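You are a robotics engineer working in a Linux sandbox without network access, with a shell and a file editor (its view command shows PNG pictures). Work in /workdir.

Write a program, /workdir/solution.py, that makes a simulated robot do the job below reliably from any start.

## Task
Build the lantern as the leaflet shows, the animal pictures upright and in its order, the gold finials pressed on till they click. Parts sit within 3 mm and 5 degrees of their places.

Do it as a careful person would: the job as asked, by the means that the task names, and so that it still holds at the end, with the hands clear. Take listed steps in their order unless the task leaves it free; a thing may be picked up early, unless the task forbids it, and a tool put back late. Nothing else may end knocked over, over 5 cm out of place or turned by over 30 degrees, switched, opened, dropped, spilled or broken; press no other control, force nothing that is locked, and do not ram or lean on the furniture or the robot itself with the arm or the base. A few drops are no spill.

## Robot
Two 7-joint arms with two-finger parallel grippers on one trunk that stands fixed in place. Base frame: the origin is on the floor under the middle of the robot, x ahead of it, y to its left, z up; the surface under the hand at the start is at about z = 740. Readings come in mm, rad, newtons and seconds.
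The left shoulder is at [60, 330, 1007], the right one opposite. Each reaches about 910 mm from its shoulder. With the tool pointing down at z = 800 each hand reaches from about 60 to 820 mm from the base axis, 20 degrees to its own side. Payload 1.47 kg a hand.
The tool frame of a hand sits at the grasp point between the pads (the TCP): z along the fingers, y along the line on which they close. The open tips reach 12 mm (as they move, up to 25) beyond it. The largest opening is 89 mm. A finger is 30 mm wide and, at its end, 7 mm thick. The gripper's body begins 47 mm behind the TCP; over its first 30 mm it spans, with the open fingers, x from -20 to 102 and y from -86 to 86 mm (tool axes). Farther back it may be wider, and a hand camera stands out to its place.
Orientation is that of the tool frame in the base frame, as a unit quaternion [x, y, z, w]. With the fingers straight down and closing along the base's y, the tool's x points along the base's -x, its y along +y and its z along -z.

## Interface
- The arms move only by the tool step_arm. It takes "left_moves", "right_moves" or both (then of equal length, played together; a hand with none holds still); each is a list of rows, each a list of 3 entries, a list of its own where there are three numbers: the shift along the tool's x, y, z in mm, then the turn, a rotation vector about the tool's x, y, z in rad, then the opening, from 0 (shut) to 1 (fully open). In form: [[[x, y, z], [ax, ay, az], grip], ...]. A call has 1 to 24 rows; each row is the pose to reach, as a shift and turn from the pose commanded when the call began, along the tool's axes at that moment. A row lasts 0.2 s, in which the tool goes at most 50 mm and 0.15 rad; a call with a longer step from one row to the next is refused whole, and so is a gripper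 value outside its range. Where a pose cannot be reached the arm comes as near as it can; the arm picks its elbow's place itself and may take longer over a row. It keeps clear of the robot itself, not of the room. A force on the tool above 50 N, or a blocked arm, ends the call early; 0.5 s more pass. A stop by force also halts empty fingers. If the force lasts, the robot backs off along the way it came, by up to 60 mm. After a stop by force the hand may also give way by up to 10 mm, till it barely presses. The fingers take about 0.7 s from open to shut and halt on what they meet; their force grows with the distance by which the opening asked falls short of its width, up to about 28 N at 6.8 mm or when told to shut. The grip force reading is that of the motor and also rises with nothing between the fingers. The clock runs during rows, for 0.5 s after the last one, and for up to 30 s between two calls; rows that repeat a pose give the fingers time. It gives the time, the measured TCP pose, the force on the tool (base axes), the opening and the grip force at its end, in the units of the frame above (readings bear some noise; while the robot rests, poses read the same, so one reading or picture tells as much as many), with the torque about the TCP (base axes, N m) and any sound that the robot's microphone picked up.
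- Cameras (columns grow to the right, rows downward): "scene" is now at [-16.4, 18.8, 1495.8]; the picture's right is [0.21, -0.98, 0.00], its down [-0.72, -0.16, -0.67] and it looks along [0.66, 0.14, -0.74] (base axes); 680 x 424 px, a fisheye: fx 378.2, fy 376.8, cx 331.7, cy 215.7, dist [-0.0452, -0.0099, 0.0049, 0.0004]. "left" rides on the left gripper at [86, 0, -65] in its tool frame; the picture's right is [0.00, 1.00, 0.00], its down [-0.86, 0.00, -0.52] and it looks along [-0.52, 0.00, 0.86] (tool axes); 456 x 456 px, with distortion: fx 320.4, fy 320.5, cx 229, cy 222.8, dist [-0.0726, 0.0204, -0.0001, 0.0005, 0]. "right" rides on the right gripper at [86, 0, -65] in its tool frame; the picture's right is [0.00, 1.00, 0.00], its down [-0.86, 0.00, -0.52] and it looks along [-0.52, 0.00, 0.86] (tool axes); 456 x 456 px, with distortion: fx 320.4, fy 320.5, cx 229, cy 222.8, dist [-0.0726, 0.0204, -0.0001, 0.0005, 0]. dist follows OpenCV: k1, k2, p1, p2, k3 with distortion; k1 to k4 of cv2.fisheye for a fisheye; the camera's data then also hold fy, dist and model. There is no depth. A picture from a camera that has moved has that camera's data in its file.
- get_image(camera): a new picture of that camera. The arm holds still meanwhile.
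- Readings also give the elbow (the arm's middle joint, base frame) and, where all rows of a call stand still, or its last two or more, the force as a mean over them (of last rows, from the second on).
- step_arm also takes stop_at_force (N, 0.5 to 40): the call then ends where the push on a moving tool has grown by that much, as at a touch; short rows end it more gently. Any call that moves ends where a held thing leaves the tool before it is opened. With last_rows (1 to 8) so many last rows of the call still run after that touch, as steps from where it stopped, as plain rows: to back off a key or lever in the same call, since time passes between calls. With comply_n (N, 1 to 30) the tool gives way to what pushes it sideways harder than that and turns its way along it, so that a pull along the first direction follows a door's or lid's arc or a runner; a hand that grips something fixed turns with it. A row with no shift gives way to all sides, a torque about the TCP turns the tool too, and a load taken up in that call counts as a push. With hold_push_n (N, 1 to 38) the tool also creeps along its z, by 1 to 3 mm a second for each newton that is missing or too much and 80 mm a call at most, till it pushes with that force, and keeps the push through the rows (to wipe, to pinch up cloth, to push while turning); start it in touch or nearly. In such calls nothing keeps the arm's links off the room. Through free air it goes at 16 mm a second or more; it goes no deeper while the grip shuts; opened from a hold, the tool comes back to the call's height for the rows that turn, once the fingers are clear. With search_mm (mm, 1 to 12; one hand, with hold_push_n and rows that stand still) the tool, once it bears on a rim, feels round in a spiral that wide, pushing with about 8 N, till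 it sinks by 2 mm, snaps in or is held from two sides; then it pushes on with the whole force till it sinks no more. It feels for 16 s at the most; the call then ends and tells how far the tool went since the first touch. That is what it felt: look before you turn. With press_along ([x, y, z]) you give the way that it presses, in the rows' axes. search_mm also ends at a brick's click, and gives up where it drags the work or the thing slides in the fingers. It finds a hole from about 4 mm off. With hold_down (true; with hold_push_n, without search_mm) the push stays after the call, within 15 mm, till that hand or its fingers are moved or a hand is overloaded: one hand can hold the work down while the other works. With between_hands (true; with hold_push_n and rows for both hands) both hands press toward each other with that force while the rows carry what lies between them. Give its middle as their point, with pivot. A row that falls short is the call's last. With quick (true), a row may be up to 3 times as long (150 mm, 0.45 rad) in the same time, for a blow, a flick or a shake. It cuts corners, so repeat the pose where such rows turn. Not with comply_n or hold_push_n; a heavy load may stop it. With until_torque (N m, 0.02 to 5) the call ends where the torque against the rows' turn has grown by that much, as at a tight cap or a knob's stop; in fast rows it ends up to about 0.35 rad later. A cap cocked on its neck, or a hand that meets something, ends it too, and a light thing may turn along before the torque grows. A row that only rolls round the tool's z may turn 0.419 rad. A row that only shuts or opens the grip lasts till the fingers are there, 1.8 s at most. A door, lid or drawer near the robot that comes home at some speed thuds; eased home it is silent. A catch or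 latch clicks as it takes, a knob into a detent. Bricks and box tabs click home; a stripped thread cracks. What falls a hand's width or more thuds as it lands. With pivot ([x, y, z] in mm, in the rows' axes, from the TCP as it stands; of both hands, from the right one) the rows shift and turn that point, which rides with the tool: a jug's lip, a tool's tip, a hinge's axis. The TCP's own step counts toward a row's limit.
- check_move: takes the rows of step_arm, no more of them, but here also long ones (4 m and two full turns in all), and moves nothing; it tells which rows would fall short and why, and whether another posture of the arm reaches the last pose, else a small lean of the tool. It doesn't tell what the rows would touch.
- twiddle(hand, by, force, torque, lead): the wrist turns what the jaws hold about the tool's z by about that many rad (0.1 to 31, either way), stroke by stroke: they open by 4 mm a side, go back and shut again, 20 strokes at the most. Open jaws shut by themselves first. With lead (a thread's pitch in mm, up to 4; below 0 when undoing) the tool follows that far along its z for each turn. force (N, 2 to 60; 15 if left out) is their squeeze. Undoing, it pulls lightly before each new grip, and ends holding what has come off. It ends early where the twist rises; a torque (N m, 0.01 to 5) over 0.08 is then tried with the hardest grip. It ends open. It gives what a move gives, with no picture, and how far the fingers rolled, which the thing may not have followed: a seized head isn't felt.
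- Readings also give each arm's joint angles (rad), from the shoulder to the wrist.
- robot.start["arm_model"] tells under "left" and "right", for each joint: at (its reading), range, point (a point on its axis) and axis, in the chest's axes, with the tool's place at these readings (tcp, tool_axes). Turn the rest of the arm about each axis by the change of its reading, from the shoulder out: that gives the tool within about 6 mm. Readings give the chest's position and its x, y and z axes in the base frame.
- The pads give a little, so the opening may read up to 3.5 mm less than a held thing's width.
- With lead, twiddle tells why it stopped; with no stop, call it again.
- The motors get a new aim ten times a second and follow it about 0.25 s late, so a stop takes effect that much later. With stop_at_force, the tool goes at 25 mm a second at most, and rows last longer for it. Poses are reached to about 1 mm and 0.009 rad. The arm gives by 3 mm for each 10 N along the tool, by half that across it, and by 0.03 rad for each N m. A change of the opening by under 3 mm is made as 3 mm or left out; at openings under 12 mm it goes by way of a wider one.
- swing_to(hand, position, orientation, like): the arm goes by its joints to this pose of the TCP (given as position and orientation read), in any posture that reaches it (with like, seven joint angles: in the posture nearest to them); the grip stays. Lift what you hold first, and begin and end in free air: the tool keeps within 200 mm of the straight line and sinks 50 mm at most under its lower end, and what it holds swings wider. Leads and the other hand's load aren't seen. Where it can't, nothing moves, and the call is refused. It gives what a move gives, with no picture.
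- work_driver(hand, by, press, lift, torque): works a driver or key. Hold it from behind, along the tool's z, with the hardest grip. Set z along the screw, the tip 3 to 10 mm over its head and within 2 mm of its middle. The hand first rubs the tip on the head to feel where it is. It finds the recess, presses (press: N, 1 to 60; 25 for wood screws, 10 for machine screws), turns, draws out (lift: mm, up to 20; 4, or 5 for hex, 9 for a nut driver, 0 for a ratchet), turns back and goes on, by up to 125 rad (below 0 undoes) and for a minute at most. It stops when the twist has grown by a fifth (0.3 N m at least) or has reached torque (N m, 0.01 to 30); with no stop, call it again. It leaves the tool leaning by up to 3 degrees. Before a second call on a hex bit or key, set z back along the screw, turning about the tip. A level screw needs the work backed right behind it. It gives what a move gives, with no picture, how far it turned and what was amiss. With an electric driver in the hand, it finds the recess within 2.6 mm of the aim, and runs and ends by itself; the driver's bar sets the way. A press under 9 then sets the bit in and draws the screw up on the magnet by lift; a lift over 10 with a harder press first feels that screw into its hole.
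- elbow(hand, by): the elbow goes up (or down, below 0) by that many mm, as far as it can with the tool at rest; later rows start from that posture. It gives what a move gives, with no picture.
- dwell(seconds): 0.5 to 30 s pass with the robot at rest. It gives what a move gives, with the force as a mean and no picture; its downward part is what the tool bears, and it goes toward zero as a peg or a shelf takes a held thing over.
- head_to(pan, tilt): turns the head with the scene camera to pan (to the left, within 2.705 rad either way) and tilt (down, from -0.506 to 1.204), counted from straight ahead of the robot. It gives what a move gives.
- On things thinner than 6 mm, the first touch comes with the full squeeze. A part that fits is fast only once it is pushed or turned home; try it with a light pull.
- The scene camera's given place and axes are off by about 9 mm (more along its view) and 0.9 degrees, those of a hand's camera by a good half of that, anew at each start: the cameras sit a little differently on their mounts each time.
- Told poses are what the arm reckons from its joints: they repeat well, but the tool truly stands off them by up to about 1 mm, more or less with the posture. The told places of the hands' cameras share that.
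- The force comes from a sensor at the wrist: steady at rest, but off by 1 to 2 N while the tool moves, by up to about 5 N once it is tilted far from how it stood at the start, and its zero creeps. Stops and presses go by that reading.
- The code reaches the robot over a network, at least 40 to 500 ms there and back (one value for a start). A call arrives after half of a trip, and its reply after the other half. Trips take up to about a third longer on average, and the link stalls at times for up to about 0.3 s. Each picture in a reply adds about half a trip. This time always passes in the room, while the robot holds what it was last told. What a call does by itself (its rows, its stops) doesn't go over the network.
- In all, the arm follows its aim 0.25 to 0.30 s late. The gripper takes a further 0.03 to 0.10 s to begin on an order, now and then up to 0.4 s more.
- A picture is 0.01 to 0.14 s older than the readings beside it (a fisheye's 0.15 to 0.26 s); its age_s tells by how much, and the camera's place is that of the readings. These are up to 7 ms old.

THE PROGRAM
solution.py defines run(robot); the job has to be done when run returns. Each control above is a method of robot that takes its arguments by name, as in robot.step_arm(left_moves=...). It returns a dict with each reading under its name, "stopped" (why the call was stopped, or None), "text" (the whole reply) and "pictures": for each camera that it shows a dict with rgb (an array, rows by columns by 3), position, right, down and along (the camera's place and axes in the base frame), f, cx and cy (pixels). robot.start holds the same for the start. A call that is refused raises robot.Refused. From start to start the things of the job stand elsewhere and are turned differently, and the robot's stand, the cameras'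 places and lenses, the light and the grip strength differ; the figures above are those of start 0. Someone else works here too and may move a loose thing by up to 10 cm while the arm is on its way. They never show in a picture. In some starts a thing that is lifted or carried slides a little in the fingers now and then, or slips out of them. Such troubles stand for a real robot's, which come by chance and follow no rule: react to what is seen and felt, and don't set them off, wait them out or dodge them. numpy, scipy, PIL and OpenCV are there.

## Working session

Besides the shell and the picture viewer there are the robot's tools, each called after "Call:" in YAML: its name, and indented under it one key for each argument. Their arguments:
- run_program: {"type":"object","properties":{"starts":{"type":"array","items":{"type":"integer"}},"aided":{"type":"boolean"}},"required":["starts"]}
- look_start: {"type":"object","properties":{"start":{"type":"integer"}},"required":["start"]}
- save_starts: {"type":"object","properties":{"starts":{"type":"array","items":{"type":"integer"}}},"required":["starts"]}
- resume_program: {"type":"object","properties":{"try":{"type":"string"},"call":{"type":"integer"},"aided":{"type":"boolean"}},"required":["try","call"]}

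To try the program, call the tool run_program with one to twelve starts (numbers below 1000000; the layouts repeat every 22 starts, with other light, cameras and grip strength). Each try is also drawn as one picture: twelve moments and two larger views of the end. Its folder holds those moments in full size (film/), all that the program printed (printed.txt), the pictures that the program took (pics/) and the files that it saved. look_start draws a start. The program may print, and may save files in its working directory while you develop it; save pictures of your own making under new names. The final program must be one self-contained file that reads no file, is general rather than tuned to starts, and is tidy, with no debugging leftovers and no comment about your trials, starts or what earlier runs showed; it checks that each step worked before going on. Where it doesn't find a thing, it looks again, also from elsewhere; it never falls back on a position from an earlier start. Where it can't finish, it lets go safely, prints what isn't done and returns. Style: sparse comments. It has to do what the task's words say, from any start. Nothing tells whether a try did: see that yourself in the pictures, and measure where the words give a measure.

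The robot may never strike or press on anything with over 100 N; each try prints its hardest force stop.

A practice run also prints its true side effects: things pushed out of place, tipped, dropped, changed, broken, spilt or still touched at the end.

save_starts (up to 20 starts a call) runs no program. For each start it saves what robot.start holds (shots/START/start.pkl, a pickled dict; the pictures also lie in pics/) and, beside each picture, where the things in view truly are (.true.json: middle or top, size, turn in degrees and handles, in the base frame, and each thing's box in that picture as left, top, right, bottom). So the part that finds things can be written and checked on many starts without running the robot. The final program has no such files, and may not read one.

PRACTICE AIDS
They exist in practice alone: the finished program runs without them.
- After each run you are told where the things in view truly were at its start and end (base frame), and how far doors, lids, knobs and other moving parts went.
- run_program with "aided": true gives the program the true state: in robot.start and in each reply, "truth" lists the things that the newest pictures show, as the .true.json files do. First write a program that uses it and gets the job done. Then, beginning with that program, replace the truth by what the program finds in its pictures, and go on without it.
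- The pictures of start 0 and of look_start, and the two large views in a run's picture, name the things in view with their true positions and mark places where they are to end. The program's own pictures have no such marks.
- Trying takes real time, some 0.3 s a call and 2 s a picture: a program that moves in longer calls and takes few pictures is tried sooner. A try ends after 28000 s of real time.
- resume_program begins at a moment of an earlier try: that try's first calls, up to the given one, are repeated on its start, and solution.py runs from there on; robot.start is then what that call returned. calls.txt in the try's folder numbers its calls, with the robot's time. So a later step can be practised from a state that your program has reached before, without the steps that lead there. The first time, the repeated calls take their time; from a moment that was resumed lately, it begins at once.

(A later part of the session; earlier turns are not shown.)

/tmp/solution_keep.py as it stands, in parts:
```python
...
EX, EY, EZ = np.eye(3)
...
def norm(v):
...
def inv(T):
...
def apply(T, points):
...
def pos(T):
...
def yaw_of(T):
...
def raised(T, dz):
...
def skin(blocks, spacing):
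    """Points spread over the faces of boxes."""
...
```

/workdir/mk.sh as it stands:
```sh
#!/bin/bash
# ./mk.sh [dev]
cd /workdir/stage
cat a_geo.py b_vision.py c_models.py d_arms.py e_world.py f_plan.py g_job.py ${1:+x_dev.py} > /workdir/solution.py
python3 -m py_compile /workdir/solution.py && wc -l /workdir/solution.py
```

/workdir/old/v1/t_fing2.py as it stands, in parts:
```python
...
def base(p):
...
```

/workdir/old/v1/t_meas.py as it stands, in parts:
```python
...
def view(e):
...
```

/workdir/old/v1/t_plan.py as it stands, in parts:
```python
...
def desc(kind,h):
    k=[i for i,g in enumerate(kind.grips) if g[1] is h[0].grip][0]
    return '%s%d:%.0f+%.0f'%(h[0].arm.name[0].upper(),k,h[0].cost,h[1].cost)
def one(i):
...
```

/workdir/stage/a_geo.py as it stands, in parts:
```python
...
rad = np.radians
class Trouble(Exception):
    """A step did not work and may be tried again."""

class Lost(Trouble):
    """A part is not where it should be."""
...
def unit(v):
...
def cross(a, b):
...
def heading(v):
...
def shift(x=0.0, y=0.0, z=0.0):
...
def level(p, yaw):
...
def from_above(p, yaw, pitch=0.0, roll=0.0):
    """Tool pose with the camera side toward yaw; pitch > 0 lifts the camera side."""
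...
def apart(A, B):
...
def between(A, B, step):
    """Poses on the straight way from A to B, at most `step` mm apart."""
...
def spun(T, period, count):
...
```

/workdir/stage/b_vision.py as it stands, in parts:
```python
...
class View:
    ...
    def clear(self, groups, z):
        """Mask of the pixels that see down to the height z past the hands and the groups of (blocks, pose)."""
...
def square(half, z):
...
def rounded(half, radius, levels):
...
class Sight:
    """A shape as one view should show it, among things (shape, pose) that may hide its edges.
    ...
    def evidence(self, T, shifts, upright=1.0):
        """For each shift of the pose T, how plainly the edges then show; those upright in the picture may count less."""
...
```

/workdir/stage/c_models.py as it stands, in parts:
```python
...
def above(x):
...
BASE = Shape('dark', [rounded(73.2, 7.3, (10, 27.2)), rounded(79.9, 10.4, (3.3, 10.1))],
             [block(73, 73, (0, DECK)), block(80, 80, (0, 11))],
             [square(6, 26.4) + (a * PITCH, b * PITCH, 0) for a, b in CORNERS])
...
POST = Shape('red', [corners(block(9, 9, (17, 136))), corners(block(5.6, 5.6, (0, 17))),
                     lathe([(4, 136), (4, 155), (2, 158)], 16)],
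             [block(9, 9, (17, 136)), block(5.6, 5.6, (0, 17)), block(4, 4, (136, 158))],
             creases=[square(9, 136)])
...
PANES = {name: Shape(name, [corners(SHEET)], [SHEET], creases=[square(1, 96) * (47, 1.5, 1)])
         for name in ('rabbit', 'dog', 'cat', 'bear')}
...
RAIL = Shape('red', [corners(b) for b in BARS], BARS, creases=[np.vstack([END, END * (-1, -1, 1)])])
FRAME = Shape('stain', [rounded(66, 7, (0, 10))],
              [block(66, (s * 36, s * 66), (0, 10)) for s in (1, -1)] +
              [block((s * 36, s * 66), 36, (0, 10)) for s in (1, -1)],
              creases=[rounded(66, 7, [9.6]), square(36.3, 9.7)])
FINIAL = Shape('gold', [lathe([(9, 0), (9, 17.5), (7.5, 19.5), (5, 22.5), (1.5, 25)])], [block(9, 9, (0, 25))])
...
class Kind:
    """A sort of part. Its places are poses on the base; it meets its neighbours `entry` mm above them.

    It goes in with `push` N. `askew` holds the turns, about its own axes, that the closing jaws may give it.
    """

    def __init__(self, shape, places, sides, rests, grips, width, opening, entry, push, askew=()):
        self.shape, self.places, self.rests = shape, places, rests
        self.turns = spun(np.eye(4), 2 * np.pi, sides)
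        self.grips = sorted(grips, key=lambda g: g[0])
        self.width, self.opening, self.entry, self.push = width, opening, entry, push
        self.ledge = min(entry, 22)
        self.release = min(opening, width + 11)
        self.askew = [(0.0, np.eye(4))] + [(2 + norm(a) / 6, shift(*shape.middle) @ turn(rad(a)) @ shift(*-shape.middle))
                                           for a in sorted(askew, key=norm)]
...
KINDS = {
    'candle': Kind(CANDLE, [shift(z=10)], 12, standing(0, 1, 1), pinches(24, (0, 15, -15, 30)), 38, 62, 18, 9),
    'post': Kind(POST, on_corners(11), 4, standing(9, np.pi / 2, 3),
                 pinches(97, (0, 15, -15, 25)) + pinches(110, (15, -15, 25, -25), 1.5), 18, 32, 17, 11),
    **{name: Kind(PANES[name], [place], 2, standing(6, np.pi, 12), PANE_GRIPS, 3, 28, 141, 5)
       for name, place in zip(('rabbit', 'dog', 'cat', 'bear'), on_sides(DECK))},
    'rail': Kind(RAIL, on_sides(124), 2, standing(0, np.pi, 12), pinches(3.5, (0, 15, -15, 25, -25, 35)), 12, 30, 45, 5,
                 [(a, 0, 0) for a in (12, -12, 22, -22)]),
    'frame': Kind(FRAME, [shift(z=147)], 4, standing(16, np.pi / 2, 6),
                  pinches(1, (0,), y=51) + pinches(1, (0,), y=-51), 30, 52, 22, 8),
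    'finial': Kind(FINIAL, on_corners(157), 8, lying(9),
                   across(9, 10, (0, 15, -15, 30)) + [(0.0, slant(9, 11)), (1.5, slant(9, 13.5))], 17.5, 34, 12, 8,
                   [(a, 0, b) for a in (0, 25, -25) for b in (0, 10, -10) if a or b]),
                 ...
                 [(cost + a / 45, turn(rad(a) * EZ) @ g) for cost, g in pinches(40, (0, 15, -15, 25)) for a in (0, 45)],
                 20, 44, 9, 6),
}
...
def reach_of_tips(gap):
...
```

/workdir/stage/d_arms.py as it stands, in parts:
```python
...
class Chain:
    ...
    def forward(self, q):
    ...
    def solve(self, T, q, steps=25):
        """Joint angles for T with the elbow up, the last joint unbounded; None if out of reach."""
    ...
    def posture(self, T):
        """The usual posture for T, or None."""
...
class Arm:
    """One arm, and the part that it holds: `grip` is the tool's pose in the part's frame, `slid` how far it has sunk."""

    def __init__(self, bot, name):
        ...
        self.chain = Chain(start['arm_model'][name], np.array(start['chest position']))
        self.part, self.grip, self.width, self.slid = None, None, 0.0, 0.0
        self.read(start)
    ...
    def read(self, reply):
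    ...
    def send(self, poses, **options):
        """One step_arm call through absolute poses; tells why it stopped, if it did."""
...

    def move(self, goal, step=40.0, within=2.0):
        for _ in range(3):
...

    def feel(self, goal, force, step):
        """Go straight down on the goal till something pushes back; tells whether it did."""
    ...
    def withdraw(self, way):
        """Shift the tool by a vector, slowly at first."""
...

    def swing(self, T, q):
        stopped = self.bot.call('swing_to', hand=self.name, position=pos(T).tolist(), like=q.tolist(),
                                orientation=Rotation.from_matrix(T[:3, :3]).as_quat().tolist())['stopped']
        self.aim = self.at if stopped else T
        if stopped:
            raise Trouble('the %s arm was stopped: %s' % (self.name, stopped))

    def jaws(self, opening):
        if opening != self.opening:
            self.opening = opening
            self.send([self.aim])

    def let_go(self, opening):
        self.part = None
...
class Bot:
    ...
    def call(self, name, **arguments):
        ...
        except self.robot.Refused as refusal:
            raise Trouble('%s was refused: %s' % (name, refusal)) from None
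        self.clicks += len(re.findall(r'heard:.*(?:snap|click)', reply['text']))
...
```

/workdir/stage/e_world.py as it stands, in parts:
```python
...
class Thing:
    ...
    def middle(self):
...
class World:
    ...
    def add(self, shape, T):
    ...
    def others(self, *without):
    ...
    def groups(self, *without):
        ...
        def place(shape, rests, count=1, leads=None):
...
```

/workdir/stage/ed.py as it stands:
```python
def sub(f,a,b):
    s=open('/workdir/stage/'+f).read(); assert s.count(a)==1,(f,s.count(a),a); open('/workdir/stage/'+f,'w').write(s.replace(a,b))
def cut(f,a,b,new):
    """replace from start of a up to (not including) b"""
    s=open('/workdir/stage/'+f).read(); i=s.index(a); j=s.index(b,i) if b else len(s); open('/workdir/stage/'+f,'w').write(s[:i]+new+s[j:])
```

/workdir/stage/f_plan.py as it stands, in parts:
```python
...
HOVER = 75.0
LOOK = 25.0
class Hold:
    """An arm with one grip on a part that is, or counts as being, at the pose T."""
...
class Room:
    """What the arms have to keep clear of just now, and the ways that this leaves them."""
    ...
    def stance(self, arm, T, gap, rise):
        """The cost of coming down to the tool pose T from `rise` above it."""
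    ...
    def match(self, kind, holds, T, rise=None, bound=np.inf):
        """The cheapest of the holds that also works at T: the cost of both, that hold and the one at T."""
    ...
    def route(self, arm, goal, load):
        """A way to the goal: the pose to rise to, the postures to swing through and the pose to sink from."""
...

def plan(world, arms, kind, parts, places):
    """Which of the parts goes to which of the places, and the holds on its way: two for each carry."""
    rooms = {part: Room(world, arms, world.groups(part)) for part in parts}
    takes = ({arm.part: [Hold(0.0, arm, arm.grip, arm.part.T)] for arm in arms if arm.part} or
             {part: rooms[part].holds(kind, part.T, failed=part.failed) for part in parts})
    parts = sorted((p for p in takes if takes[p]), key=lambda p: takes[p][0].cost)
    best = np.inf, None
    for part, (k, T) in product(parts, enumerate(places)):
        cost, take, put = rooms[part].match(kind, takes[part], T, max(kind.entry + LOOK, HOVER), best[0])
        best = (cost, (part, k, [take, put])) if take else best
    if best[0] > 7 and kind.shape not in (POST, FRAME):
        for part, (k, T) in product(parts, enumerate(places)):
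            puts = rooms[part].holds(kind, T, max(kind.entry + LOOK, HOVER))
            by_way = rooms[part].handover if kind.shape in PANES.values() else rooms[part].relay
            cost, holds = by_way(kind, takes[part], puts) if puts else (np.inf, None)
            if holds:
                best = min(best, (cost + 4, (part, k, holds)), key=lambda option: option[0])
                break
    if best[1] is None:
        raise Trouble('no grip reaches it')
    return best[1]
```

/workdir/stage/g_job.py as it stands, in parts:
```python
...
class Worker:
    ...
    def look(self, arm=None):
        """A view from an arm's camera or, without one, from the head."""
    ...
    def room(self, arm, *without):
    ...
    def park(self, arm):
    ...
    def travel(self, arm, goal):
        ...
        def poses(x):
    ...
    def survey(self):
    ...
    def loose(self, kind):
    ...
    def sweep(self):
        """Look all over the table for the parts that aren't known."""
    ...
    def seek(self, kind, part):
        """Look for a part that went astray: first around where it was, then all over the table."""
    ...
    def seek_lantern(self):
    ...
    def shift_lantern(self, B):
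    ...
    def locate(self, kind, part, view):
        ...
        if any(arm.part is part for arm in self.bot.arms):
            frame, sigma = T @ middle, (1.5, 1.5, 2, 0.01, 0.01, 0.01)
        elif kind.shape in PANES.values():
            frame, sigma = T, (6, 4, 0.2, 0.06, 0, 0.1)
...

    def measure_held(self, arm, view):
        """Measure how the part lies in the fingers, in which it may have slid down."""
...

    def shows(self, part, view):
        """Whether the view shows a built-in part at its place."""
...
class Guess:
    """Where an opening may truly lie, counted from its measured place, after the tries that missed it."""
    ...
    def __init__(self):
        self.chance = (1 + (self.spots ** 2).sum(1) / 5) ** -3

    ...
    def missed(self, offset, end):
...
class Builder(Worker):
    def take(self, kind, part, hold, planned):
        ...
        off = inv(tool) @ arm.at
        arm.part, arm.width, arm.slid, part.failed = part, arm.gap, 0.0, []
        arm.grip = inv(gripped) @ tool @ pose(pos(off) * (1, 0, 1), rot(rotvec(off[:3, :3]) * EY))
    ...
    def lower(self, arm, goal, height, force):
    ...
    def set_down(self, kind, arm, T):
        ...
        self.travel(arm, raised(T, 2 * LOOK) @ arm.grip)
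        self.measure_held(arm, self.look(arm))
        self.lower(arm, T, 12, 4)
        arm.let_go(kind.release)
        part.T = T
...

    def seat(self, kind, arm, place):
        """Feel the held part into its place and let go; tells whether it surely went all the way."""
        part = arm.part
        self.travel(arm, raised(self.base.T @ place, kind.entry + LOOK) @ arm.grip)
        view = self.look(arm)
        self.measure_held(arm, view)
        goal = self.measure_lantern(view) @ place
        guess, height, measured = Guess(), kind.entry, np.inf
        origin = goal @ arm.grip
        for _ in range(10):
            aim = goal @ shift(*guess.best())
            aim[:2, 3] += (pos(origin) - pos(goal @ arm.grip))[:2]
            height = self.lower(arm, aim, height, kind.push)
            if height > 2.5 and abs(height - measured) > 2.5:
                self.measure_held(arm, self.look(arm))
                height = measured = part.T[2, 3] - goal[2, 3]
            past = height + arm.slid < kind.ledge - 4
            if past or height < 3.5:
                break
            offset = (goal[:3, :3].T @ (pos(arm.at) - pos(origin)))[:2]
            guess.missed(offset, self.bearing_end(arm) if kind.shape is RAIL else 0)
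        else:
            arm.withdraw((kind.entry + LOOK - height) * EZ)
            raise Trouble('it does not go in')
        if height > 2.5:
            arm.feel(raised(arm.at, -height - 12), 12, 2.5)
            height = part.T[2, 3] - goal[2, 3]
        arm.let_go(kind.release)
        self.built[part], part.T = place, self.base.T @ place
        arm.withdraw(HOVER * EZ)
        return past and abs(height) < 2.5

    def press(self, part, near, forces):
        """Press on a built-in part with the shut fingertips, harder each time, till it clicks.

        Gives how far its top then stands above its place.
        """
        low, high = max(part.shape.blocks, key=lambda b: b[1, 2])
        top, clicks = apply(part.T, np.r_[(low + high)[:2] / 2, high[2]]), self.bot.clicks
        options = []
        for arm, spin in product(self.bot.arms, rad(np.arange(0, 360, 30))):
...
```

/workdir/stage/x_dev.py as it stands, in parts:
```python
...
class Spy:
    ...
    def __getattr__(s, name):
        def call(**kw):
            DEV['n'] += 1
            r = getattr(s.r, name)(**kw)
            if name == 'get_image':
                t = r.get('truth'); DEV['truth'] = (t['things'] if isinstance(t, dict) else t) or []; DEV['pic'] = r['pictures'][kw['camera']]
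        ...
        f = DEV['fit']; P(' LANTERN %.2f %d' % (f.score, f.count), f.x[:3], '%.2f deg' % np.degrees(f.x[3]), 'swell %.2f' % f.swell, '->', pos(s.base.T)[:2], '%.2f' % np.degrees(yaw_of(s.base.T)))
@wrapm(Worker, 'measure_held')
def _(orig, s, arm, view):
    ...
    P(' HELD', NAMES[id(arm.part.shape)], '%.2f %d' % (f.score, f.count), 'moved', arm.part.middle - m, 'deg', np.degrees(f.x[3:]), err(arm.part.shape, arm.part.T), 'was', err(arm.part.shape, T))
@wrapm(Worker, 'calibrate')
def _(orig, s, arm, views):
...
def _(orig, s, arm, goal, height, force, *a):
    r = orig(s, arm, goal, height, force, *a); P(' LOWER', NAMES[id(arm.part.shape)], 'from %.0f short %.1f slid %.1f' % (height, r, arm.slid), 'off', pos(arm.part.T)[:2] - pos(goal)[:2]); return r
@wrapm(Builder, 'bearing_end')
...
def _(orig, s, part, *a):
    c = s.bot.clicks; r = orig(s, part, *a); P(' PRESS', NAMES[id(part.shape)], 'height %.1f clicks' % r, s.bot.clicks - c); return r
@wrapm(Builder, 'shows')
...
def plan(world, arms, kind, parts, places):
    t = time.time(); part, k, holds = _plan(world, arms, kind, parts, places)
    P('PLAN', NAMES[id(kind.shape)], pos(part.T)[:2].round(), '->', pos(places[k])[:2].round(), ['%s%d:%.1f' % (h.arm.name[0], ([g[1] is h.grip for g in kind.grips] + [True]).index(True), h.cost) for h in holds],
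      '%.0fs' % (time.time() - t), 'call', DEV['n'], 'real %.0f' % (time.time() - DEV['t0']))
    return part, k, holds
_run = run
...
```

```bash
cd /workdir && grep -B14 -A4 "refused" runs/027_start101/log.txt | cut -c1-150 | head -80; grep -h "PRESS" runs/02[5-7]*/log.txt | grep -v finial; grep -n "swing_to" runs/027_start101/calls.txt | sed -n '/^44[4-9]/p;/^45/p' | cut -c1-330
```

```text
 PRESS finial height -0.4 clicks 1
PLAN finial [523. -59.] -> [592. 145.] ['r2:0.0', 'r2:3.6'] 9s call 437 real 1189
   438 swing l 0  t985 [ 433.7  407.2 1061.7] F [0.3 0.8 0.6] g 0.0  
   439 swing l 0  t987 [ 259.7  540.  1099.9] F [0.3 0.7 0.9] g 0.0  
   440 swing r 0  t990 [ 472.  -163.1  979.7] F [ 0.8  1.5 -0.5] g 28.1  
   441 swing r 0  t993 [523.2 -83.8 841.3] F [-0.1  2.8 -1.1] g 28.1  
   442 step_ r 1  t994 [523.3 -83.9 841.8] F [-0.1  3.  -1. ] g 33.9  
 look 69 right call 444
 FIT locate finial 0.88 64 moved [ 0.3  0.4 -0. ] deg [ 1.7 -0.   0. ] swell -0.65 ERR [ 154.5 -325.    -0. ]
 FIT locate finial 0.80 59 moved [-0.4  0.5 -0. ] deg [-0.6  0.  -0. ] swell -0.47 ERR [ 154.5 -324.9   -0. ]
   445 step_ r 2  t998 [523.7 -83.9 829.8] F [-0.2  2.8 -1.1] g 33.9  
   446 step_ r 13 5 t1002 [524.7 -83.5 767.6] F [-0.1  3.  -1.2] g 33.9  
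   447 step_ r 1  t1004 [524.5 -83.6 767.7] F [ 0.   3.  -1.3] g 18.0  
   448 step_ r 8  t1006 [524.2 -83.1 842.3] F [-0.3  3.  -1.6] g 18.0  
!! finial: swing_to was refused: it found no way there; nothing moved
PLAN finial [523. -58.] -> [592. 145.] ['r10:0.0', 'r10:3.5'] 0s call 449 real 1218
!! finial: swing_to was refused: it found no way there; nothing moved
   451 swing r 0  t1010 [525.1 -84.  817.6] F [-0.1  3.2 -1.3] g 18.0  
 look 70 right call 453
 HELD finial 0.70 70 moved [-0.1 -0.3 -1.1] deg [-0.  0.  0.] ERR [ 155.5 -325.6   49. ] was ERR [ 155.6 -325.2   50. ]
   454 step_ r 7  t1015 [524.9 -83.5 785.5] F [-0.3  3.1 -1.3] g 18.0  
   455 step_ r 11 4 t1018 [524.  -82.8 767.6] F [-0.3  2.7 -0.9] g 18.0 STOP 
 LOWER finial from 12 short -1.2 slid 1.0 off [0.  0.4]
   456 step_ r 1  t1019 [523.9 -82.7 767.5] F [ 0.1  2.7 -1.1] g 28.1  
   457 step_ r 8  t1022 [522.4 -83.1 842.5] F [-0.3  2.6 -1.7] g 28.1  
PLAN finial [523. -58.] -> [592. 145.] ['r2:0.0', 'r2:3.6'] 10s call 457 real 1245
   458 step_ r 1  t1033 [523.9 -83.2 842.6] F [-0.1  2.8 -1.3] g 33.9  
 look 71 right call 460
 FIT locate finial 0.82 59 moved [ 2.1  1.3 -0. ] deg [-1.6  0.  -0. ] swell -0.60 ERR [ 156.6 -323.6   -0.1]
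 FIT locate finial 0.69 46 moved [-0.6  0.4 -0. ] deg [-0.2  0.  -0. ] swell -0.35 ERR [ 156.4 -323.6   -0.1]
   461 step_ r 3  t1037 [525.7 -82.5 829.4] F [ 0.   3.  -1.1] g 33.9  
   462 step_ r 13 5 t1040 [525.8 -81.5 767.6] F [ 0.1  3.  -1.3] g 33.9  
   463 step_ r 1  t1042 [525.6 -81.6 767.6] F [ 0.1  3.1 -1.5] g 17.1  
   464 step_ r 8  t1045 [525.7 -82.3 842.6] F [ 0.2  3.2 -1.4] g 17.1  
!! finial: swing_to was refused: it found no way there; nothing moved
PLAN finial [525. -58.] -> [592. 249.] ['r10:0.0', 'r10:0.0', 'l5:0.0', 'l5:2.0'] 1s call 465 real 1266
   466 step_ r 2  t1049 [525.6 -81.9 902.7] F [ 0.2  3.3 -1.5] g 17.1  
   467 swing r 0  t1052 [393.9 -96.6 825.5] F [1.  1.1 0.6] g 17.1  
   468 swing r 0  t1054 [ 369.5 -145.   806.7] F [ 0.  -0.6  1.5] g 17.1  
 PRESS post height -0.6 clicks 0
 PRESS cat height -0.4 clicks 0
449:449 1010.0 s swing_to
```

```bash
cd /workdir && cat > stage/t7.py <<'E'
from rp import *
import pickle
s,v,arm=state('027_start101',69)
print(arm.chain.low, arm.chain.high)
kind=KINDS['finial']; part=min(s.loose(kind),key=lambda t:norm(t.middle[:2]-(523,-59)))
B=s.base.T
built=[p for t,p in s.built.items() if t.shape is FINIAL]
places=[B@p for p in kind.places if all(norm(pos(p)-pos(b))>5 for b in built)]
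part,k,holds=plan(s.world,s.bot.arms,kind,[part],places)
arm.part=part; arm.grip=holds[0].grip; arm.opening=0
arm.at=arm.aim=raised(holds[0].tool,75); part.T=raised(holds[0].T,75); arm.q=arm.chain.posture(arm.at)
goal=raised(holds[1].T,37)@arm.grip
load = apply(arm.part.T, skin(arm.part.shape.blocks, 12))
A,ps,Bb=s.room(arm).route(arm,goal,apply(inv(arm.at), np.vstack([load, load - 12 * EZ])))
np.set_printoptions(precision=2)
print(pos(A),pos(Bb),pos(goal))
for p in ps: print(p)
steps = [q for a, b in zip(ps, ps[1:]) for q in np.linspace(a, b, 2 + int(np.abs(a - b)[:6].max() / 0.9))[1:]]
for q in steps:
    T,J,_=arm.chain.forward(q); print('step',q,pos(T),T[:3,2],T[:3,0],J[3],J[4])
E
cd stage && python3 t7.py; cd ..; grep -B12 "look 75" runs/027_start0/log.txt | cut -c1-120
```

```text
[-3.1 -2.  -3.1 -0.1 -3.1 -1.7 -3.1] [3.1 2.1 3.1 3.2 3.1 3.1 3.1]
[522.98 -83.98 841.99] [ 591.42  127.26 1019.15] [591.42 127.26 959.15]
[ 0.05  0.4   0.11  2.16  1.36  1.02 -2.45]
[0.55 0.57 0.06 1.24 0.45 1.06 2.  ]
step [ 0.3   0.48  0.08  1.7   0.91  1.04 -0.22] [568.59  21.65 916.94] [-0.16  0.7  -0.7 ] [ 0.99  0.12 -0.1 ] [ 233.35 -271.88 1241.8 ] [ 533.71 -147.87 1108.63]
step [0.55 0.57 0.06 1.24 0.45 1.06 2.  ] [ 591.39  127.29 1019.21] [ 0.    0.5  -0.87] [-0.   -0.87 -0.5 ] [ 231.78 -221.56 1224.42] [ 521.44  -23.14 1217.11]
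 look 74 right call 478
 FIT locate finial 0.65 45 moved [-1.8  1.6 -0. ] deg [-1.  0. -0.] swell -0.07 ERR [-218.3  -67.4   -0. ]
 FIT locate finial 0.70 47 moved [-0.  -0.5 -0. ] deg [-1.2  0.  -0. ] swell -0.03 ERR [-218.4  -67.5   -0. ]
   479 step_ r 3  t940 [389.2  20.6 830.2] F [ 0.5 -0.4 -0.6] g 34.0  
   480 step_ r 13 5 t944 [388.9  18.6 766.5] F [ 0.5 -0.6 -0.1] g 34.0  
   481 step_ r 1  t945 [389.   18.6 766.8] F [ 0.5 -0.7  0.1] g 17.3  
   482 step_ r 8  t947 [388.7  17.6 841.8] F [ 0.4 -0.5 -0.4] g 17.3  
   483 step_ r 2  t949 [388.6  18.1 902.1] F [ 0.2 -1.1 -1.2] g 17.3  
   484 swing r 0  t950 [461.9  21.5 915.8] F [ 0.1 -0.5 -0.6] g 17.3  
   485 swing r 0  t953 [515.   67.7 936.1] F [-0.2 -0.2 -0.4] g 17.3  
   486 swing r 0  t955 [ 591.5  130.4 1018.9] F [-0.3 -0.4 -0.6] g 17.3  
   487 step_ r 2  t956 [591.3 129.6 958.6] F [-0.6 -0.3 -0.1] g 17.3  
 look 75 right call 489
```

```bash
cd /workdir && tail -12 runs/027_start103/log.txt | cut -c1-200; grep -B12 -A6 "candle: it went" runs/027_start103/log.txt | cut -c1-200; grep -l "left the tool" runs/*/log.txt runs/*/printed.txt 2>/dev/null
```

```text
   807 step_ l 1  t1524 [349.    2.5 842.1] F [-1.1  0.9  1.2] g 33.6  
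 look 109 left call 809
 FIT locate finial 0.82 55 moved [-1.   1.4 -0. ] deg [-0.2  0.  -0. ] swell -0.47 ERR [ 0.5 -0.6 -0. ]
 FIT locate finial 0.74 47 moved [ 0.1 -0.1 -0. ] deg [-0.4  0.  -0. ] swell -0.27 ERR [ 0.6 -0.7 -0. ]
   810 step_ l 3  t1527 [347.6   4.1 830. ] F [-0.8  0.5  1.5] g 33.6  
   811 step_ l 13 5 t1530 [347.3   2.7 766.8] F [-1.   0.4  1.4] g 33.6  
   812 step_ l 1  t1532 [347.3   2.7 766.7] F [-1.1  0.5  1.4] g 17.2  
   813 step_ l 8  t1534 [346.9   1.8 842. ] F [-0.9  0.7  1.3] g 17.2  
   814 step_ l 4  t1537 [346.3   2.5 971.8] F [-1.   0.8  1.1] g 0.0 stopped in row 4 (left hand): the held thing left the tool; the commanded pose is now the measured one heard: thud, thud | stopped 
!! finial: it went astray
!! not finished: it went astray
END real 2290 calls 814
 find rabbit [('0.21', 673, 558)]
 find frame [('0.39', 469, 275)]
 find roof [('0.53', 563, 433)]
 find candle [('0.56', 651, -290)]
 find rail [('0.39', 789, -174), ('0.39', 524, -125), ('0.36', 427, 50), ('0.34', 585, -212)]
 find finial [('0.56', 579, 260), ('0.50', 752, 7), ('0.48', 702, -7), ('0.31', 627, -338)]
PLAN candle [ 651. -290.] -> [591. 100.] ['r0:0.0', 'r0:0.2'] 0s call 64 real 127
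   65 swing r 0  t124 [ 651.3 -289.5  863.8] F [-0.4  0.   0. ] g 88.8  
   66 step_ r 1  t126 [ 651.2 -289.7  864.3] F [-0.1 -0.1  0.1] g 62.0  
 look 18 right call 68
 FIT locate candle 0.03 4 moved [-0.4 -1.1  0. ] deg [0. 0. 0.] swell -0.00 ERR [ 13.1 -98.8   0. ]
 FIT locate candle 0.26 44 moved [-0.1  0.  -0. ] deg [0.  0.  0.1] swell 0.00 ERR [   9.5 -101.     0. ]
!! candle: it went astray
   69 step_ r 1  t128 [ 651.2 -289.7  864.3] F [ 0.  -0.3  0.1] g 88.8  
   70 swing r 0  t131 [ 611.7 -292.5 1060.2] F [ 0.1 -0.4  0.4] g 88.8  
 look 19 right call 72
   73 swing r 0  t134 [ 604.4 -182.7 1040.9] F [-0.1 -0.4  0.3] g 88.8  
 look 20 right call 75
 find candle [('0.73', 639, -192)]
runs/027_start103/log.txt
```

```bash
cd /workdir && mkdir -p old/v2 && cp stage/*.py old/v2/ && cd stage && cat > /tmp/e1.py <<'E'
from ed import *
sub('a_geo.py','''class Lost(Trouble):''','''class Refusal(Trouble):
    """The robot refused a call."""


class Lost(Trouble):''')
sub('d_arms.py',"raise Trouble('%s was refused","raise Refusal('%s was refused")
sub('d_arms.py','''`grip` is the tool's pose in the part's frame, `slid` how far it has sunk."""''','''`grip` is the tool's pose in the part's frame."""''')
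sub('d_arms.py',"self.part, self.grip, self.width, self.slid = None, None, 0.0, 0.0","self.part, self.grip, self.width = None, None, 0.0")
cut('d_arms.py','    def move(self, goal','    def feel(','''    def follow(self, poses):
        for k in range(0, len(poses), 24):
            stopped = self.send(poses[k:k + 24])
            if stopped:
                raise Trouble('the %s arm was stopped: %s' % (self.name, stopped))

    def move(self, goal, step=40.0, within=2.0):
        for _ in range(3):
            self.follow(between(self.aim, goal, step))
            distance, bend = apart(self.at, goal)
            if distance < within and bend < 0.015:
                return
        if distance > 4 or bend > 0.04:
            raise Trouble('the %s arm fell %.0f mm short' % (self.name, distance))

''')
cut('d_arms.py','    def swing(self','    def jaws(','''    def swing(self, T, q):
        """Go by the joints to the posture q, which gives T; if that is refused, go the same way in rows."""
        try:
            stopped = self.bot.call('swing_to', hand=self.name, position=pos(T).tolist(), like=q.tolist(),
                                    orientation=Rotation.from_matrix(T[:3, :3]).as_quat().tolist())['stopped']
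        except Refusal:
            way = [self.aim] + [self.chain.forward(on)[0] for on in np.linspace(self.q, q, 6)[1:-1]] + [T]
            return self.follow([S for A, B in zip(way, way[1:]) for S in between(A, B, 40)])
        self.aim = self.at if stopped else T
        if stopped:
            raise Trouble('the %s arm was stopped: %s' % (self.name, stopped))

''')
cut('c_models.py','    """A sort of part.','        self.release','''    """A sort of part. Its places are poses on the base; it meets its neighbours `entry` mm above them.

    It goes in with `push` N; if it misses, it catches `ledge` mm above its place or higher.
    `askew` holds the turns, about its own axes, that the closing jaws may give it.
    """

    def __init__(self, shape, places, sides, rests, grips, width, opening, entry, ledge, push, askew=()):
        self.shape, self.places, self.rests = shape, places, rests
        self.turns = spun(np.eye(4), 2 * np.pi, sides)
        self.grips = sorted(grips, key=lambda g: g[0])
        self.width, self.opening, self.entry, self.ledge, self.push = width, opening, entry, ledge, push
        self.may_slide = max(b[1, 2] for b in shape.blocks) / 4
''')
sub('c_models.py','38, 62, 18, 9)','38, 62, 18, 13, 12)')
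sub('c_models.py','18, 32, 17, 11)','18, 32, 17, 14, 11)')
sub('c_models.py','3, 28, 141, 5)','3, 28, 141, 118, 5)')
sub('c_models.py','12, 30, 45, 5,','12, 30, 45, 21, 5,')
sub('c_models.py','30, 52, 22, 8)','30, 52, 22, 21, 8)')
sub('c_models.py','17.5, 34, 12, 8,','17.5, 34, 12, 10, 8,')
sub('c_models.py','20, 44, 9, 6)','20, 44, 9, 8, 6)')
sub('c_models.py','creases=[rounded(66, 7, [9.6]), square(36.3, 9.7)]','creases=[rounded(65.6, 7, [9.6]), square(36.4, 9.6)]')
sub('g_job.py','load - 12 * EZ','load - 18 * EZ')
sub('g_job.py','''            frame, sigma = T @ middle, (1.5, 1.5, 2, 0.01, 0.01, 0.01)
''','''            starts, frame, sigma = [raised(T, -z) for z in (0, 7, 14)], T @ middle, (1.5, 1.5, 3, 0.01, 0.01, 0.01)
''')
cut('g_job.py','    def measure_held(','    def shows(','''    def has_slid(self, arm, height, ledge):
        """Whether a held part that bears at that height has slid down in the fingers and is in, not on the ledge."""
        part, ahead = arm.part, unit(cross(arm.at[:3, 1], EZ))
        sight = Sight(self.look(arm), part.shape, self.world.others(part), True)
        along, down = np.mgrid[-2.5:2.6:0.25, -2:2.1:0.25].reshape(2, -1, 1)
        inside, caught = (sight.evidence(part.T, along * ahead - (down + slide) * EZ, 0).max()
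                          for slide in (height, above(height - ledge - 1)))
        return inside > 1.1 * caught

    def measure_lantern(self, view):
        """The pose of the base as this view and its arm have it; once the frame is on, that counts."""
        top = [t for t in self.built if t.shape is FRAME]
        marks = top or [t for t in self.built if t.shape in (BASE, POST)]
        sights = [Sight(view, t.shape, self.world.others(t), bool(top)) for t in marks]
        B = self.base.T
        fit = Fit(sights, lambda x: [inv(view.T) @ B @ level(x[:3], x[3]) @ self.built[t] for t in marks],
                  (3, 3, 0.5, 0.015), 10)
        if fit.score < 0.35:
            raise Lost(self.base)
        ahead = unit(view.T[:3, 2] * (1, 1, 0))
        depth = B[:3, :3] @ fit.x[:3] @ ahead
        B = B @ level(fit.x[:3], fit.x[3])
        # A low camera tells distance poorly.
        if top and view.T[2, 2] > -0.7 and abs(depth) < 3.5:
            B = shift(*(-depth * ahead)) @ B
        self.shift_lantern(B)
        return B

''')
sub('g_job.py',"(1 + (self.spots ** 2).sum(1) / 5) ** -3","(1 + self.spots ** 2 @ (0.14, 0.22)) ** -3")
sub('g_job.py',"arm.part, arm.width, arm.slid, part.failed = part, arm.gap, 0.0, []","arm.part, arm.width, part.failed = part, arm.gap, []")
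sub('g_job.py','''        self.measure_held(arm, self.look(arm))
        self.lower(arm, T, 12, 4)
''','''        self.lower(arm, T, LOOK, 4)
''')
cut('g_job.py','    def seat(self','','''    def seat(self, kind, arm, place):
        """Feel the held part into its place and let go; tells whether it surely went all the way."""
        part = arm.part
        self.travel(arm, raised(self.base.T @ place, kind.entry + LOOK) @ arm.grip)
        goal = self.measure_lantern(self.look(arm)) @ place
        guess, height, looked = Guess(), kind.entry + LOOK - 9, np.inf
        for _ in range(12):
            height = self.lower(arm, goal @ shift(*guess.best()), height, kind.push)
            if height < kind.ledge - 2.5:
                break
            if height < kind.may_slide and abs(height - looked) > 3:
                if self.has_slid(arm, height, kind.ledge):
                    break
                looked = height
            offset = (goal[:3, :3].T @ (pos(arm.at) - pos(goal @ arm.grip)))[:2]
            guess.missed(offset, self.bearing_end(arm) if kind.shape is RAIL else 0)
        else:
            arm.withdraw(LOOK * EZ)
            raise Trouble('it does not go in')
        if height > 2.5:
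            arm.feel(raised(arm.at, -height - 12), 12, 2.5)
            height = part.T[2, 3] - goal[2, 3]
        arm.let_go(kind.release)
        self.built[part], part.T = place, self.base.T @ place
        arm.withdraw(HOVER * EZ)
        return abs(height) < 2.5

    def press(self, part, near, forces, clicks):
        """Press on a built-in part with the shut fingertips, harder each time, till there is one more click.

        Gives the arm that did it, and how far the part then stands above its place.
        """
        low, high = max(part.shape.blocks, key=lambda b: b[1, 2])
        top = apply(part.T, np.r_[(low + high)[:2] / 2, high[2]])
        room, options = Room(self.world, self.bot.arms, self.world.groups(part)), []
        for arm, spin in product(self.bot.arms, rad(np.arange(0, 360, 30))):
            T = from_above(top, heading(top - arm.chain.shoulder) + spin) @ shift(z=-reach_of_tips(0))
            cost = room.stance(arm, T, 0, 50) + abs(np.sin(spin)) - np.cos(spin) / 4 + 2 * (arm is not near)
            options.append((cost, arm, T))
        cost, arm, T = min(options, key=lambda option: option[0])
        if cost == np.inf:
            raise Trouble('the fingertips cannot get at it')
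        arm.jaws(0)
        self.travel(arm, raised(T, 40))
        height = 25
        for force in (*forces, 0):
            arm.send([raised(arm.at, 3), raised(T, height + 10), raised(T, height + 7), raised(T, height + 5)])
            arm.feel(raised(T, -9), 3, 2.5)
            height = arm.at[2, 3] - T[2, 3]
            if not force or height < -5 or self.bot.clicks > clicks:
                break
            arm.feel(raised(arm.at, -50), force, 2)
        arm.withdraw(50 * EZ)
        return arm, height

    def secure(self, kind, part, arm, sure, clicks):
        """Check a part that has been let go at its place, and press it home where that is needed."""
        if kind.shape is FINIAL:
            arm, height = self.press(part, arm, (15, 25, 35, 40), clicks)
        elif self.shows(part, self.look(arm)) and sure:
            return
        else:
            arm, height = self.press(part, arm, (10,), self.bot.clicks)
        if abs(height) < 3.5:
            self.measure_lantern(self.look(arm))
            if kind.shape is FINIAL and self.bot.clicks == clicks:
                print('a finial was pressed as hard as can be, but was not heard to click')
            return
        print('it stands too high' if height > 0 else 'it is not at its place')
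        del self.built[part]
        part.T = raised(part.T, max(height, 0))

    def vacant(self, kind):
        taken = [place for part, place in self.built.items() if part.shape is kind.shape]
        return [place for place in kind.places if all(apart(place, other)[0] > 10 for other in taken)]

    def install(self, kind):
        """Bring one part to a vacant place; gives what `secure` needs to know."""
        if not self.loose(kind):
            self.sweep()
        if not self.loose(kind):
            raise Trouble('it is not to be seen')
        B = self.base.T
        part, holds = plan(self.world, self.bot.arms, kind, self.loose(kind), [B @ place for place in self.vacant(kind)])
        if not holds[0].arm.part:
            self.take(kind, part, holds[0], part.T)
        if len(holds) > 2:
            _, down, again, _ = holds
            if kind.shape in PANES.values():
                self.travel(down.arm, down.T @ down.arm.grip)
            else:
                self.set_down(kind, down.arm, down.T)
            self.take(kind, part, again, down.T)
        arm, clicks = holds[-1].arm, self.bot.clicks
        return part, arm, self.seat(kind, arm, inv(B) @ holds[-1].T), clicks

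    def recover(self, kind, trouble, tries):
        holder = next((arm for arm in self.bot.arms if arm.part), None)
        if isinstance(trouble, Lost) and trouble.part is self.base:
            self.seek_lantern()
        elif isinstance(trouble, Lost) and not holder:
            self.seek(kind, trouble.part)
        elif holder and tries % 2 == 0:
            self.put_aside(kind, holder)

    def persist(self, name, step, *arguments):
        """Carry out a step with a kind of part, putting right what goes wrong."""
        last = None
        for tries in range(10):
            try:
                if last:
                    self.recover(KINDS[name], last, tries)
                return step(KINDS[name], *arguments)
            except Trouble as trouble:
                print('%s: %s' % (name, trouble))
                last = trouble
        raise last

    def build(self):
        for last in (False, False, True):
            try:
                self.survey()
                break
            except Trouble as trouble:
                print('survey:', trouble)
                if last:
                    raise
        for name, kind in KINDS.items():
            for _ in range(len(kind.places) + 4):
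                if self.vacant(kind):
                    self.persist(name, self.secure, *self.persist(name, self.install))
            if self.vacant(kind):
                raise Trouble('the %s does not stay in its place' % name)

    def leave(self):
        """Put down what is still held, take the hands away and tell what isn't done."""
        for arm in sorted(self.bot.arms, key=lambda a: not a.part):
            try:
                if arm.part:
                    self.put_aside(next(k for k in KINDS.values() if k.shape is arm.part.shape), arm)
                self.park(arm)
            except Trouble as trouble:
                print('%s arm: %s' % (arm.name, trouble))
        undone = ['%d x %s' % (len(self.vacant(kind)), name) for name, kind in KINDS.items() if self.vacant(kind)]
        print('not built in: ' + ', '.join(undone) if undone else 'the lantern is built')


def run(robot):
    builder = Builder(robot)
    try:
        builder.build()
    except Trouble as trouble:
        print('giving up:', trouble)
    builder.leave()
''')
cut('f_plan.py','def plan(world','','''def plan(world, arms, kind, parts, places):
    """Which of the parts to bring to one of the places, and the holds on its way: two for each carry."""
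    rooms = {part: Room(world, arms, world.groups(part)) for part in parts}
    takes = ({arm.part: [Hold(0.0, arm, arm.grip, arm.part.T)] for arm in arms if arm.part} or
             {part: rooms[part].holds(kind, part.T, failed=part.failed) for part in parts})
    parts = sorted((p for p in takes if takes[p]), key=lambda p: takes[p][0].cost)
    best, rise = (np.inf, None), max(kind.entry + LOOK, HOVER)
    for part, T in product(parts, places):
        cost, take, put = rooms[part].match(kind, takes[part], T, rise, best[0])
        best = (cost, (part, [take, put])) if take else best
    if best[0] > 7 and kind.shape not in (POST, FRAME):
        for part, T in product(parts, places):
            puts = rooms[part].holds(kind, T, rise)
            by_way = rooms[part].handover if kind.shape in PANES.values() else rooms[part].relay
            cost, holds = by_way(kind, takes[part], puts) if puts else (np.inf, None)
            if holds:
                best = min(best, (cost + 4, (part, holds)), key=lambda option: option[0])
                break
    if best[1] is None:
        raise Trouble('no grip reaches it')
    return best[1]
''')
cut('x_dev.py',"@wrapm(Worker, 'measure_held')","@wrapm(Worker, 'calibrate')",'''@wrapm(Worker, 'has_slid')
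def _(orig, s, arm, height, ledge):
    DEV['ev'] = []; r = orig(s, arm, height, ledge); P(' SLID', r, np.array(DEV['ev']), err(arm.part.shape, arm.part.T)); return r
@wrapm(Sight, 'evidence')
def _(orig, s, *a):
    r = orig(s, *a); DEV.setdefault('ev', []).append(r.max()); return r
''')
sub('x_dev.py',"'from %.0f short %.1f slid %.1f' % (height, r, arm.slid)","'from %.0f short %.1f' % (height, r)")
sub('x_dev.py',"'height %.1f clicks' % r,","r[0].name, 'height %.1f clicks' % r[1],")
sub('x_dev.py',"part, k, holds = _plan(","part, holds = _plan(")
sub('x_dev.py',"pos(places[k])[:2]","pos(holds[-1].T)[:2]")
sub('x_dev.py',"return part, k, holds","return part, holds")
sub('x_dev.py',"            r = getattr(s.r, name)(**kw)\n","""            try: r = getattr(s.r, name)(**kw)
            except s.Refused as e: P(' REFUSED', name, e); raise
""")
E
PYTHONPATH=. python3 /tmp/e1.py && cd .. && ./mk.sh dev && ls old/v1 | head -40; cat old/v1/t_world.py | head -30
```

```text
1804 /workdir/solution.py
a_core.py
a_geo.py
b_vision.py
c_models.py
cam.py
d_arms.py
dev.py
e1.py
e2.py
e3.py
e4.py
e5.py
e6.py
e7.py
e8.py
e_world.py
f_plan.py
kin0.py
lib0.py
sumfind.py
t2.py
t3.py
t_base.py
t_cal.py
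t_col.py
t_find.py
t_fing.py
t_fing2.py
t_fix.py
t_grip.py
t_leaf.py
t_meas.py
t_plan.py
t_q.py
t_rail.py
t_reach.py
t_rect.py
t_show.py
t_world.py
x_util.py
from dev import *
import time
NAMES={id(k.shape):n for n,k in KINDS.items()}; NAMES.update({id(globals()[n]):n for n in('BASE','LEAFLET','CARTON','PAD','RACK','STAND','REST')})
SHAPES={n:(KINDS[n].shape if n in KINDS else globals()[n]) for n in NAMES.values()}
def one(r):
    t=time.time(); log,V,B=survey(r); scene_fix(V[0],B); W=World(); W.find_table(V[0]); W.add(BASE,B)
    W.survey([V[i] for i in (0,1,2,3,4,10,11)])
    tr=truth_things(log); bad=[]
    for n,sh,T in tr:
        d=min([norm(apply(T,sh.middle)-x.middle) for x in W.things if x.shape is sh]+[999])
        if d>5: bad.append((n,round(d)))
    print(r,'%.0fs'%(time.time()-t),len(W.things),bad,flush=True)
    return W.low,W.high,[(NAMES[id(x.shape)],x.T) for x in W.things]
if __name__=='__main__':
    from multiprocessing import Pool
    cv2.setNumThreads(1)
    pickle.dump(Pool(int(sys.argv[1])).map(one,SURVEYS,1),open('worlds.pkl','wb'))
```

```bash
cd /workdir/stage && cat > /tmp/e2.py <<'E'
from ed import *
sub('g_job.py','''        part.T = raised(part.T, max(height, 0))
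''','''        part.T = raised(part.T, height)
        if height < 0:
            self.world.things.remove(part)
''')
sub('g_job.py','''            self.put_aside(kind, holder)

''','''            self.put_aside(kind, holder)
        elif not holder and tries % 3 == 0:
            for part in self.loose(kind):
                self.seek(kind, part)

''')
E
PYTHONPATH=. python3 /tmp/e2.py; ls ../old/v1/*.pkl ../*.pkl *.pkl 2>/dev/null
cat > t8.py <<'E'
from rp import *
import time,builtins
WORLDS=pickle.load(open(glob.glob('/workdir/**/worlds.pkl',recursive=True)[0],'rb'))
OUT=[]
def print(*a): OUT.append('!!'+' '.join(map(str,a)))
def setq(a,q):
    a.q=q; 
    if a.part: a.part.T=a.at@inv(a.grip)
def send(a,poses,**o):
    q=a.q
    for T in poses:
        q=a.chain.solve(T,q)
        if q is None or abs(q[6])>3.12: raise Trouble('FAKE unreachable %s'%pos(T))
    a.at=a.aim=poses[-1]; setq(a,q); a.gap=a.opening or a.bot.w
def swing(a,T,q): a.at=a.aim=T; setq(a,q)
Arm.send=send; Arm.swing=swing
Worker.look=lambda s,arm=None:None
Worker.locate=lambda s,k,p,v:p.T
Worker.measure_lantern=lambda s,v:s.base.T
Worker.shows=lambda s,p,v:True
Worker.seek=lambda s,k,p:None
def lower(s,arm,goal,h,f): arm.move(goal@arm.grip); return 0
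Builder.lower=lower
_feel=Arm.feel
def feel(a,goal,force,step):
    if force==3: a.move(raised(goal,9)); a.bot.clicks+=1; return True
    return _feel(a,goal,force,step)
Arm.feel=feel
_plan=plan
def plan(world,arms,kind,parts,places):
    arms[0].bot.w=kind.width
    part,h=_plan(world,arms,kind,parts,places)
    d=['%s%d:%.0f'%(x.arm.name[0],([g[1] is x.grip for g in kind.grips]+[True]).index(True),x.cost+y.cost) for x,y in zip(h[::2],h[1::2])]
    if len(d)>1 or h[0].cost+h[1].cost>4.5: OUT.append(NAMES[id(kind.shape)][:3]+' '+'>'.join(d))
    return part,h
def one(i):
    t0=time.time(); OUT.clear(); s=Builder(FakeRobot()); lo,hi,th=WORLDS[i]; s.world.low,s.world.high=lo,hi
    for n,T in th: s.world.add(SHAPES[n],T)
    s.base=s.world.things[0]; s.built={s.base:np.eye(4)}; s.unexplored=[]; s.survey=lambda:None
    try: s.build()
    except Trouble as t: print('FAIL',t)
    s.leave()
    o=[x for k,x in enumerate(OUT) if (k==0 or x!=OUT[k-1]) and 'is built' not in x]
    return '%d (%d,%d) %.0fs '%(i,*pos(s.base.T)[:2],time.time()-t0)+'|'.join(o)[:420]
if __name__=='__main__':
    from multiprocessing import Pool
    cv2.setNumThreads(1)
    for o in Pool(2).imap(one,[int(a) for a in sys.argv[1:]] or range(22)): builtins.print(o,flush=True)
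E
OMP_NUM_THREADS=1 OPENBLAS_NUM_THREADS=1 timeout 570 python3 t8.py
```

```text
../cal.pkl
../cal0.pkl
../cal2.pkl
../tones.pkl
../worlds.pklmultiprocessing.pool.RemoteTraceback: 
"""
Traceback (most recent call last):
  File "/workdir/stage/t8.py", line 40, in one
    try: s.build()
         ~~~~~~~^^
  File "g_job.py", line 464, in build
    self.persist(name, self.secure, *self.persist(name, self.install))
                                     ~~~~~~~~~~~~^^^^^^^^^^^^^^^^^^^^
  File "g_job.py", line 446, in persist
    return step(KINDS[name], *arguments)
  File "g_job.py", line 416, in install
    self.take(kind, part, holds[0], part.T)
    ~~~~~~~~~^^^^^^^^^^^^^^^^^^^^^^^^^^^^^^
  File "g_job.py", line 280, in take
    arm.jaws(0)
    ~~~~~~~~^^^
  File "d_arms.py", line 138, in jaws
    self.send([self.aim])
    ~~~~~~~~~^^^^^^^^^^^^
  File "/workdir/stage/t8.py", line 14, in send
    a.at=a.aim=poses[-1]; setq(a,q); a.gap=a.opening or a.bot.w
                                                        ^^^^^^^
AttributeError: 'Bot' object has no attribute 'w'
"""

The above exception was the direct cause of the following exception:

Traceback (most recent call last):
  File "/workdir/stage/t8.py", line 48, in <module>
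    for o in Pool(2).imap(one,[int(a) for a in sys.argv[1:]] or range(22)): builtins.print(o,flush=True)
             ~~~~~~~~~~~~^^^^^^^^^^^^^^^^^^^^^^^^^^^^^^^^^^^^^^^^^^^^^^^^^
AttributeError: 'Bot' object has no attribute 'w'
```

```bash
cd /workdir/stage && sed -i "1s/.*/exec(open('\/workdir\/stage\/rp.py').read())/" t8.py && OMP_NUM_THREADS=1 OPENBLAS_NUM_THREADS=1 timeout 575 python3 t8.py 2>&1 | tail -30
```

```text
0 (539,198) 55s fin l1:0>l5:2|fin l4:1>r2:4|fin l9:7>l5:2
1 (540,100) 70s fin r0:0>l5:2
2 (540,200) 56s bea l5:6|fin l0:1>l5:2|fin r4:1>r2:4|fin l1:4>l5:2
3 (540,99) 75s fin l5:6|fin r0:0>l5:2|fin l3:1>r2:4|fin l8:2>r5:2
4 (539,200) 79s bea r9:2>l2:1|fin l0:0>l5:2
5 (540,49) 76s fin r0:0>l5:2|fin l0:0>r5:2
6 (540,150) 83s cat r5:6|bea r5:6|fin l0:0>l5:2|fin l0:0>r2:4|fin l6:1>l5:2
7 (539,149) 72s bea r5:6|fin l0:0>l5:2|fin l1:0>r2:4|fin r9:1>l5:2|fin r4:10>l5:2
8 (540,149) 69s bea r5:6|fin l4:1>l5:2|fin r9:2>l5:2|fin l0:6>l5:2
9 (590,149) 12s !!cat: no grip reaches it|!!FAIL no grip reaches it|!!not built in: 1 x cat, 1 x bear, 4 x rail, 1 x frame, 4 x finial, 1 x roof
10 (540,199) 62s cat l5:7|bea r9:4>l2:1|fin r2:6|fin l0:0>l5:2|fin l6:1>l5:2
11 (589,148) 57s cat r12:5>l11:7|bea r9:2>l2:1|fin l0:0>l2:4|fin r4:1>r2:4|fin r4:1>l5:2|fin l1:14>l5:2
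12 (539,150) 64s fin r0:0>r2:4|fin r4:1>l5:2
13 (540,199) 79s bea r9:2>l2:1|fin l5:6|fin r1:0>r2:4|fin l0:0>l5:2
14 (590,149) 78s cat r12:5>l11:7|bea r9:2>l2:1|rai l2:5|fin l0:0>l2:4|fin l0:0>r2:4
15 (590,99) 74s cat r5:6|bea r5:6|rai r2:7|fin r0:0>l2:4|fin l0:0>r2:4|fin l3:3>l5:2|fin r7:5>l5:2
```

```bash
cd /workdir/stage && OMP_NUM_THREADS=1 OPENBLAS_NUM_THREADS=1 timeout 500 python3 t8.py 16 17 18 19 20 21 2>&1 | tail; cat > t9.py <<'E'
exec(open('/workdir/stage/t8.py').read().split("if __name__")[0])
i=int(sys.argv[1]); name=sys.argv[2]
s=Builder(FakeRobot()); lo,hi,th=WORLDS[i]; s.world.low,s.world.high=lo,hi
for n,T in th: s.world.add(SHAPES[n],T)
s.base=s.world.things[0]; B=s.base.T
for n,k in KINDS.items():
    if n==name: break
    for t,p in zip([t for t in s.world.things if t.shape is k.shape],k.places): t.T=B@p
for t in s.world.things: builtins.print(NAMES[id(t.shape)],pos(t.T).round(),round(np.degrees(yaw_of(t.T))),end='; ')
for name in sys.argv[2:]:
    kind=KINDS[name]; part=[t for t in s.world.things if t.shape is kind.shape][0]; room=Room(s.world,s.bot.arms,s.world.groups(part))
    f=lambda H:['%s%d:%.1f'%(x.arm.name[0],[g[1] is x.grip for g in kind.grips].index(True),x.cost) for x in H]
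    builtins.print('\ntakes',f(room.holds(kind,part.T)),'\nputs',f(room.holds(kind,B@kind.places[0],kind.entry+LOOK)))
    part.T=B@kind.places[0]
builtins.print([(k,c,g[:3,3].round().tolist(),round(np.degrees(np.arcsin(g[0,2])))) for k,(c,g) in enumerate(kind.grips)])
E
python3 t9.py 9 cat bear
```

```text
16 (539,99) 61s rai r2:7|fin r0:0>l5:2|fin r3:1>r2:4|fin r9:1>r5:2
17 (540,50) 51s fin r7:1>l5:2
18 (540,100) 71s fin l0:0>l5:2|fin r2:7
19 (539,50) 49s fin l1:0>l5:2|fin r0:0>r5:2
20 (540,99) 71s fin l0:0>l5:2
21 (539,150) 76s fin l1:0>l5:2
BASE [590. 150. 740.] 0; LEAFLET [845. -73. 740.] 1; CARTON [ 921. -407.  740.] -2; PAD [918. 671. 740.] 3; RACK [744. 286. 740.] 84; post [642. 202. 751.] 0; post [642.  98. 751.] 0; post [538. 202. 751.] 0; post [538.  98. 751.] 0; dog [590.  98. 768.] 180; bear [ 762. -206.  746.] 105; cat [732. -89. 746.] 106; rabbit [538. 150. 768.] 90; STAND [654. 582. 740.] -92; STAND [ 747. -148.  740.] -75; frame [501. 367. 756.] 15; REST [501. 367. 740.] 15; roof [408. 530. 740.] 66; candle [590. 150. 750.] 0; rail [739. 107. 740.] 134; rail [ 571. -123.  740.] 108; rail [ 640. -155.  740.] 91; rail [ 526. -182.  740.] 92; finial [681.  21. 749.] -149; finial [ 630. -304.  749.] -157; finial [502. -46. 749.] -56; finial [ 643. -336.  749.] 21; 
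takes ['l9:2.4', 'l10:3.0', 'l12:4.2'] 
puts ['l0:0.0', 'l2:0.8', 'l4:1.1', 'l7:1.9', 'l5:6.2', 'l11:7.4']

takes [] 
puts ['l0:0.0', 'l2:0.8', 'l4:1.1', 'l7:1.9', 'l5:6.2', 'l11:7.4']
[(0, 0.0, [0.0, 0.0, 85.0], 0), (1, 1.25, [-4.0, 0.0, 88.0], 15), (2, 1.5, [10.0, 0.0, 87.0], 0), (3, 2.25, [4.0, -0.0, 88.0], -15), (4, 2.25, [8.0, 0.0, 94.0], 15), (5, 3.0833333333333335, [6.0, 0.0, 94.0], 25), (6, 3.3333333333333335, [13.0, -0.0, 89.0], -10), (7, 3.75, [-11.0, -0.0, 96.0], -15), (8, 4.25, [24.0, -0.0, 100.0], -15), (9, 4.75, [44.0, -0.0, 89.0], -45), (10, 6.0, [40.0, -0.0, 98.0], -30), (11, 6.833333333333333, [17.0, -0.0, 103.0], -10), (12, 8.5, [50.0, -0.0, 102.0], -30)]
```

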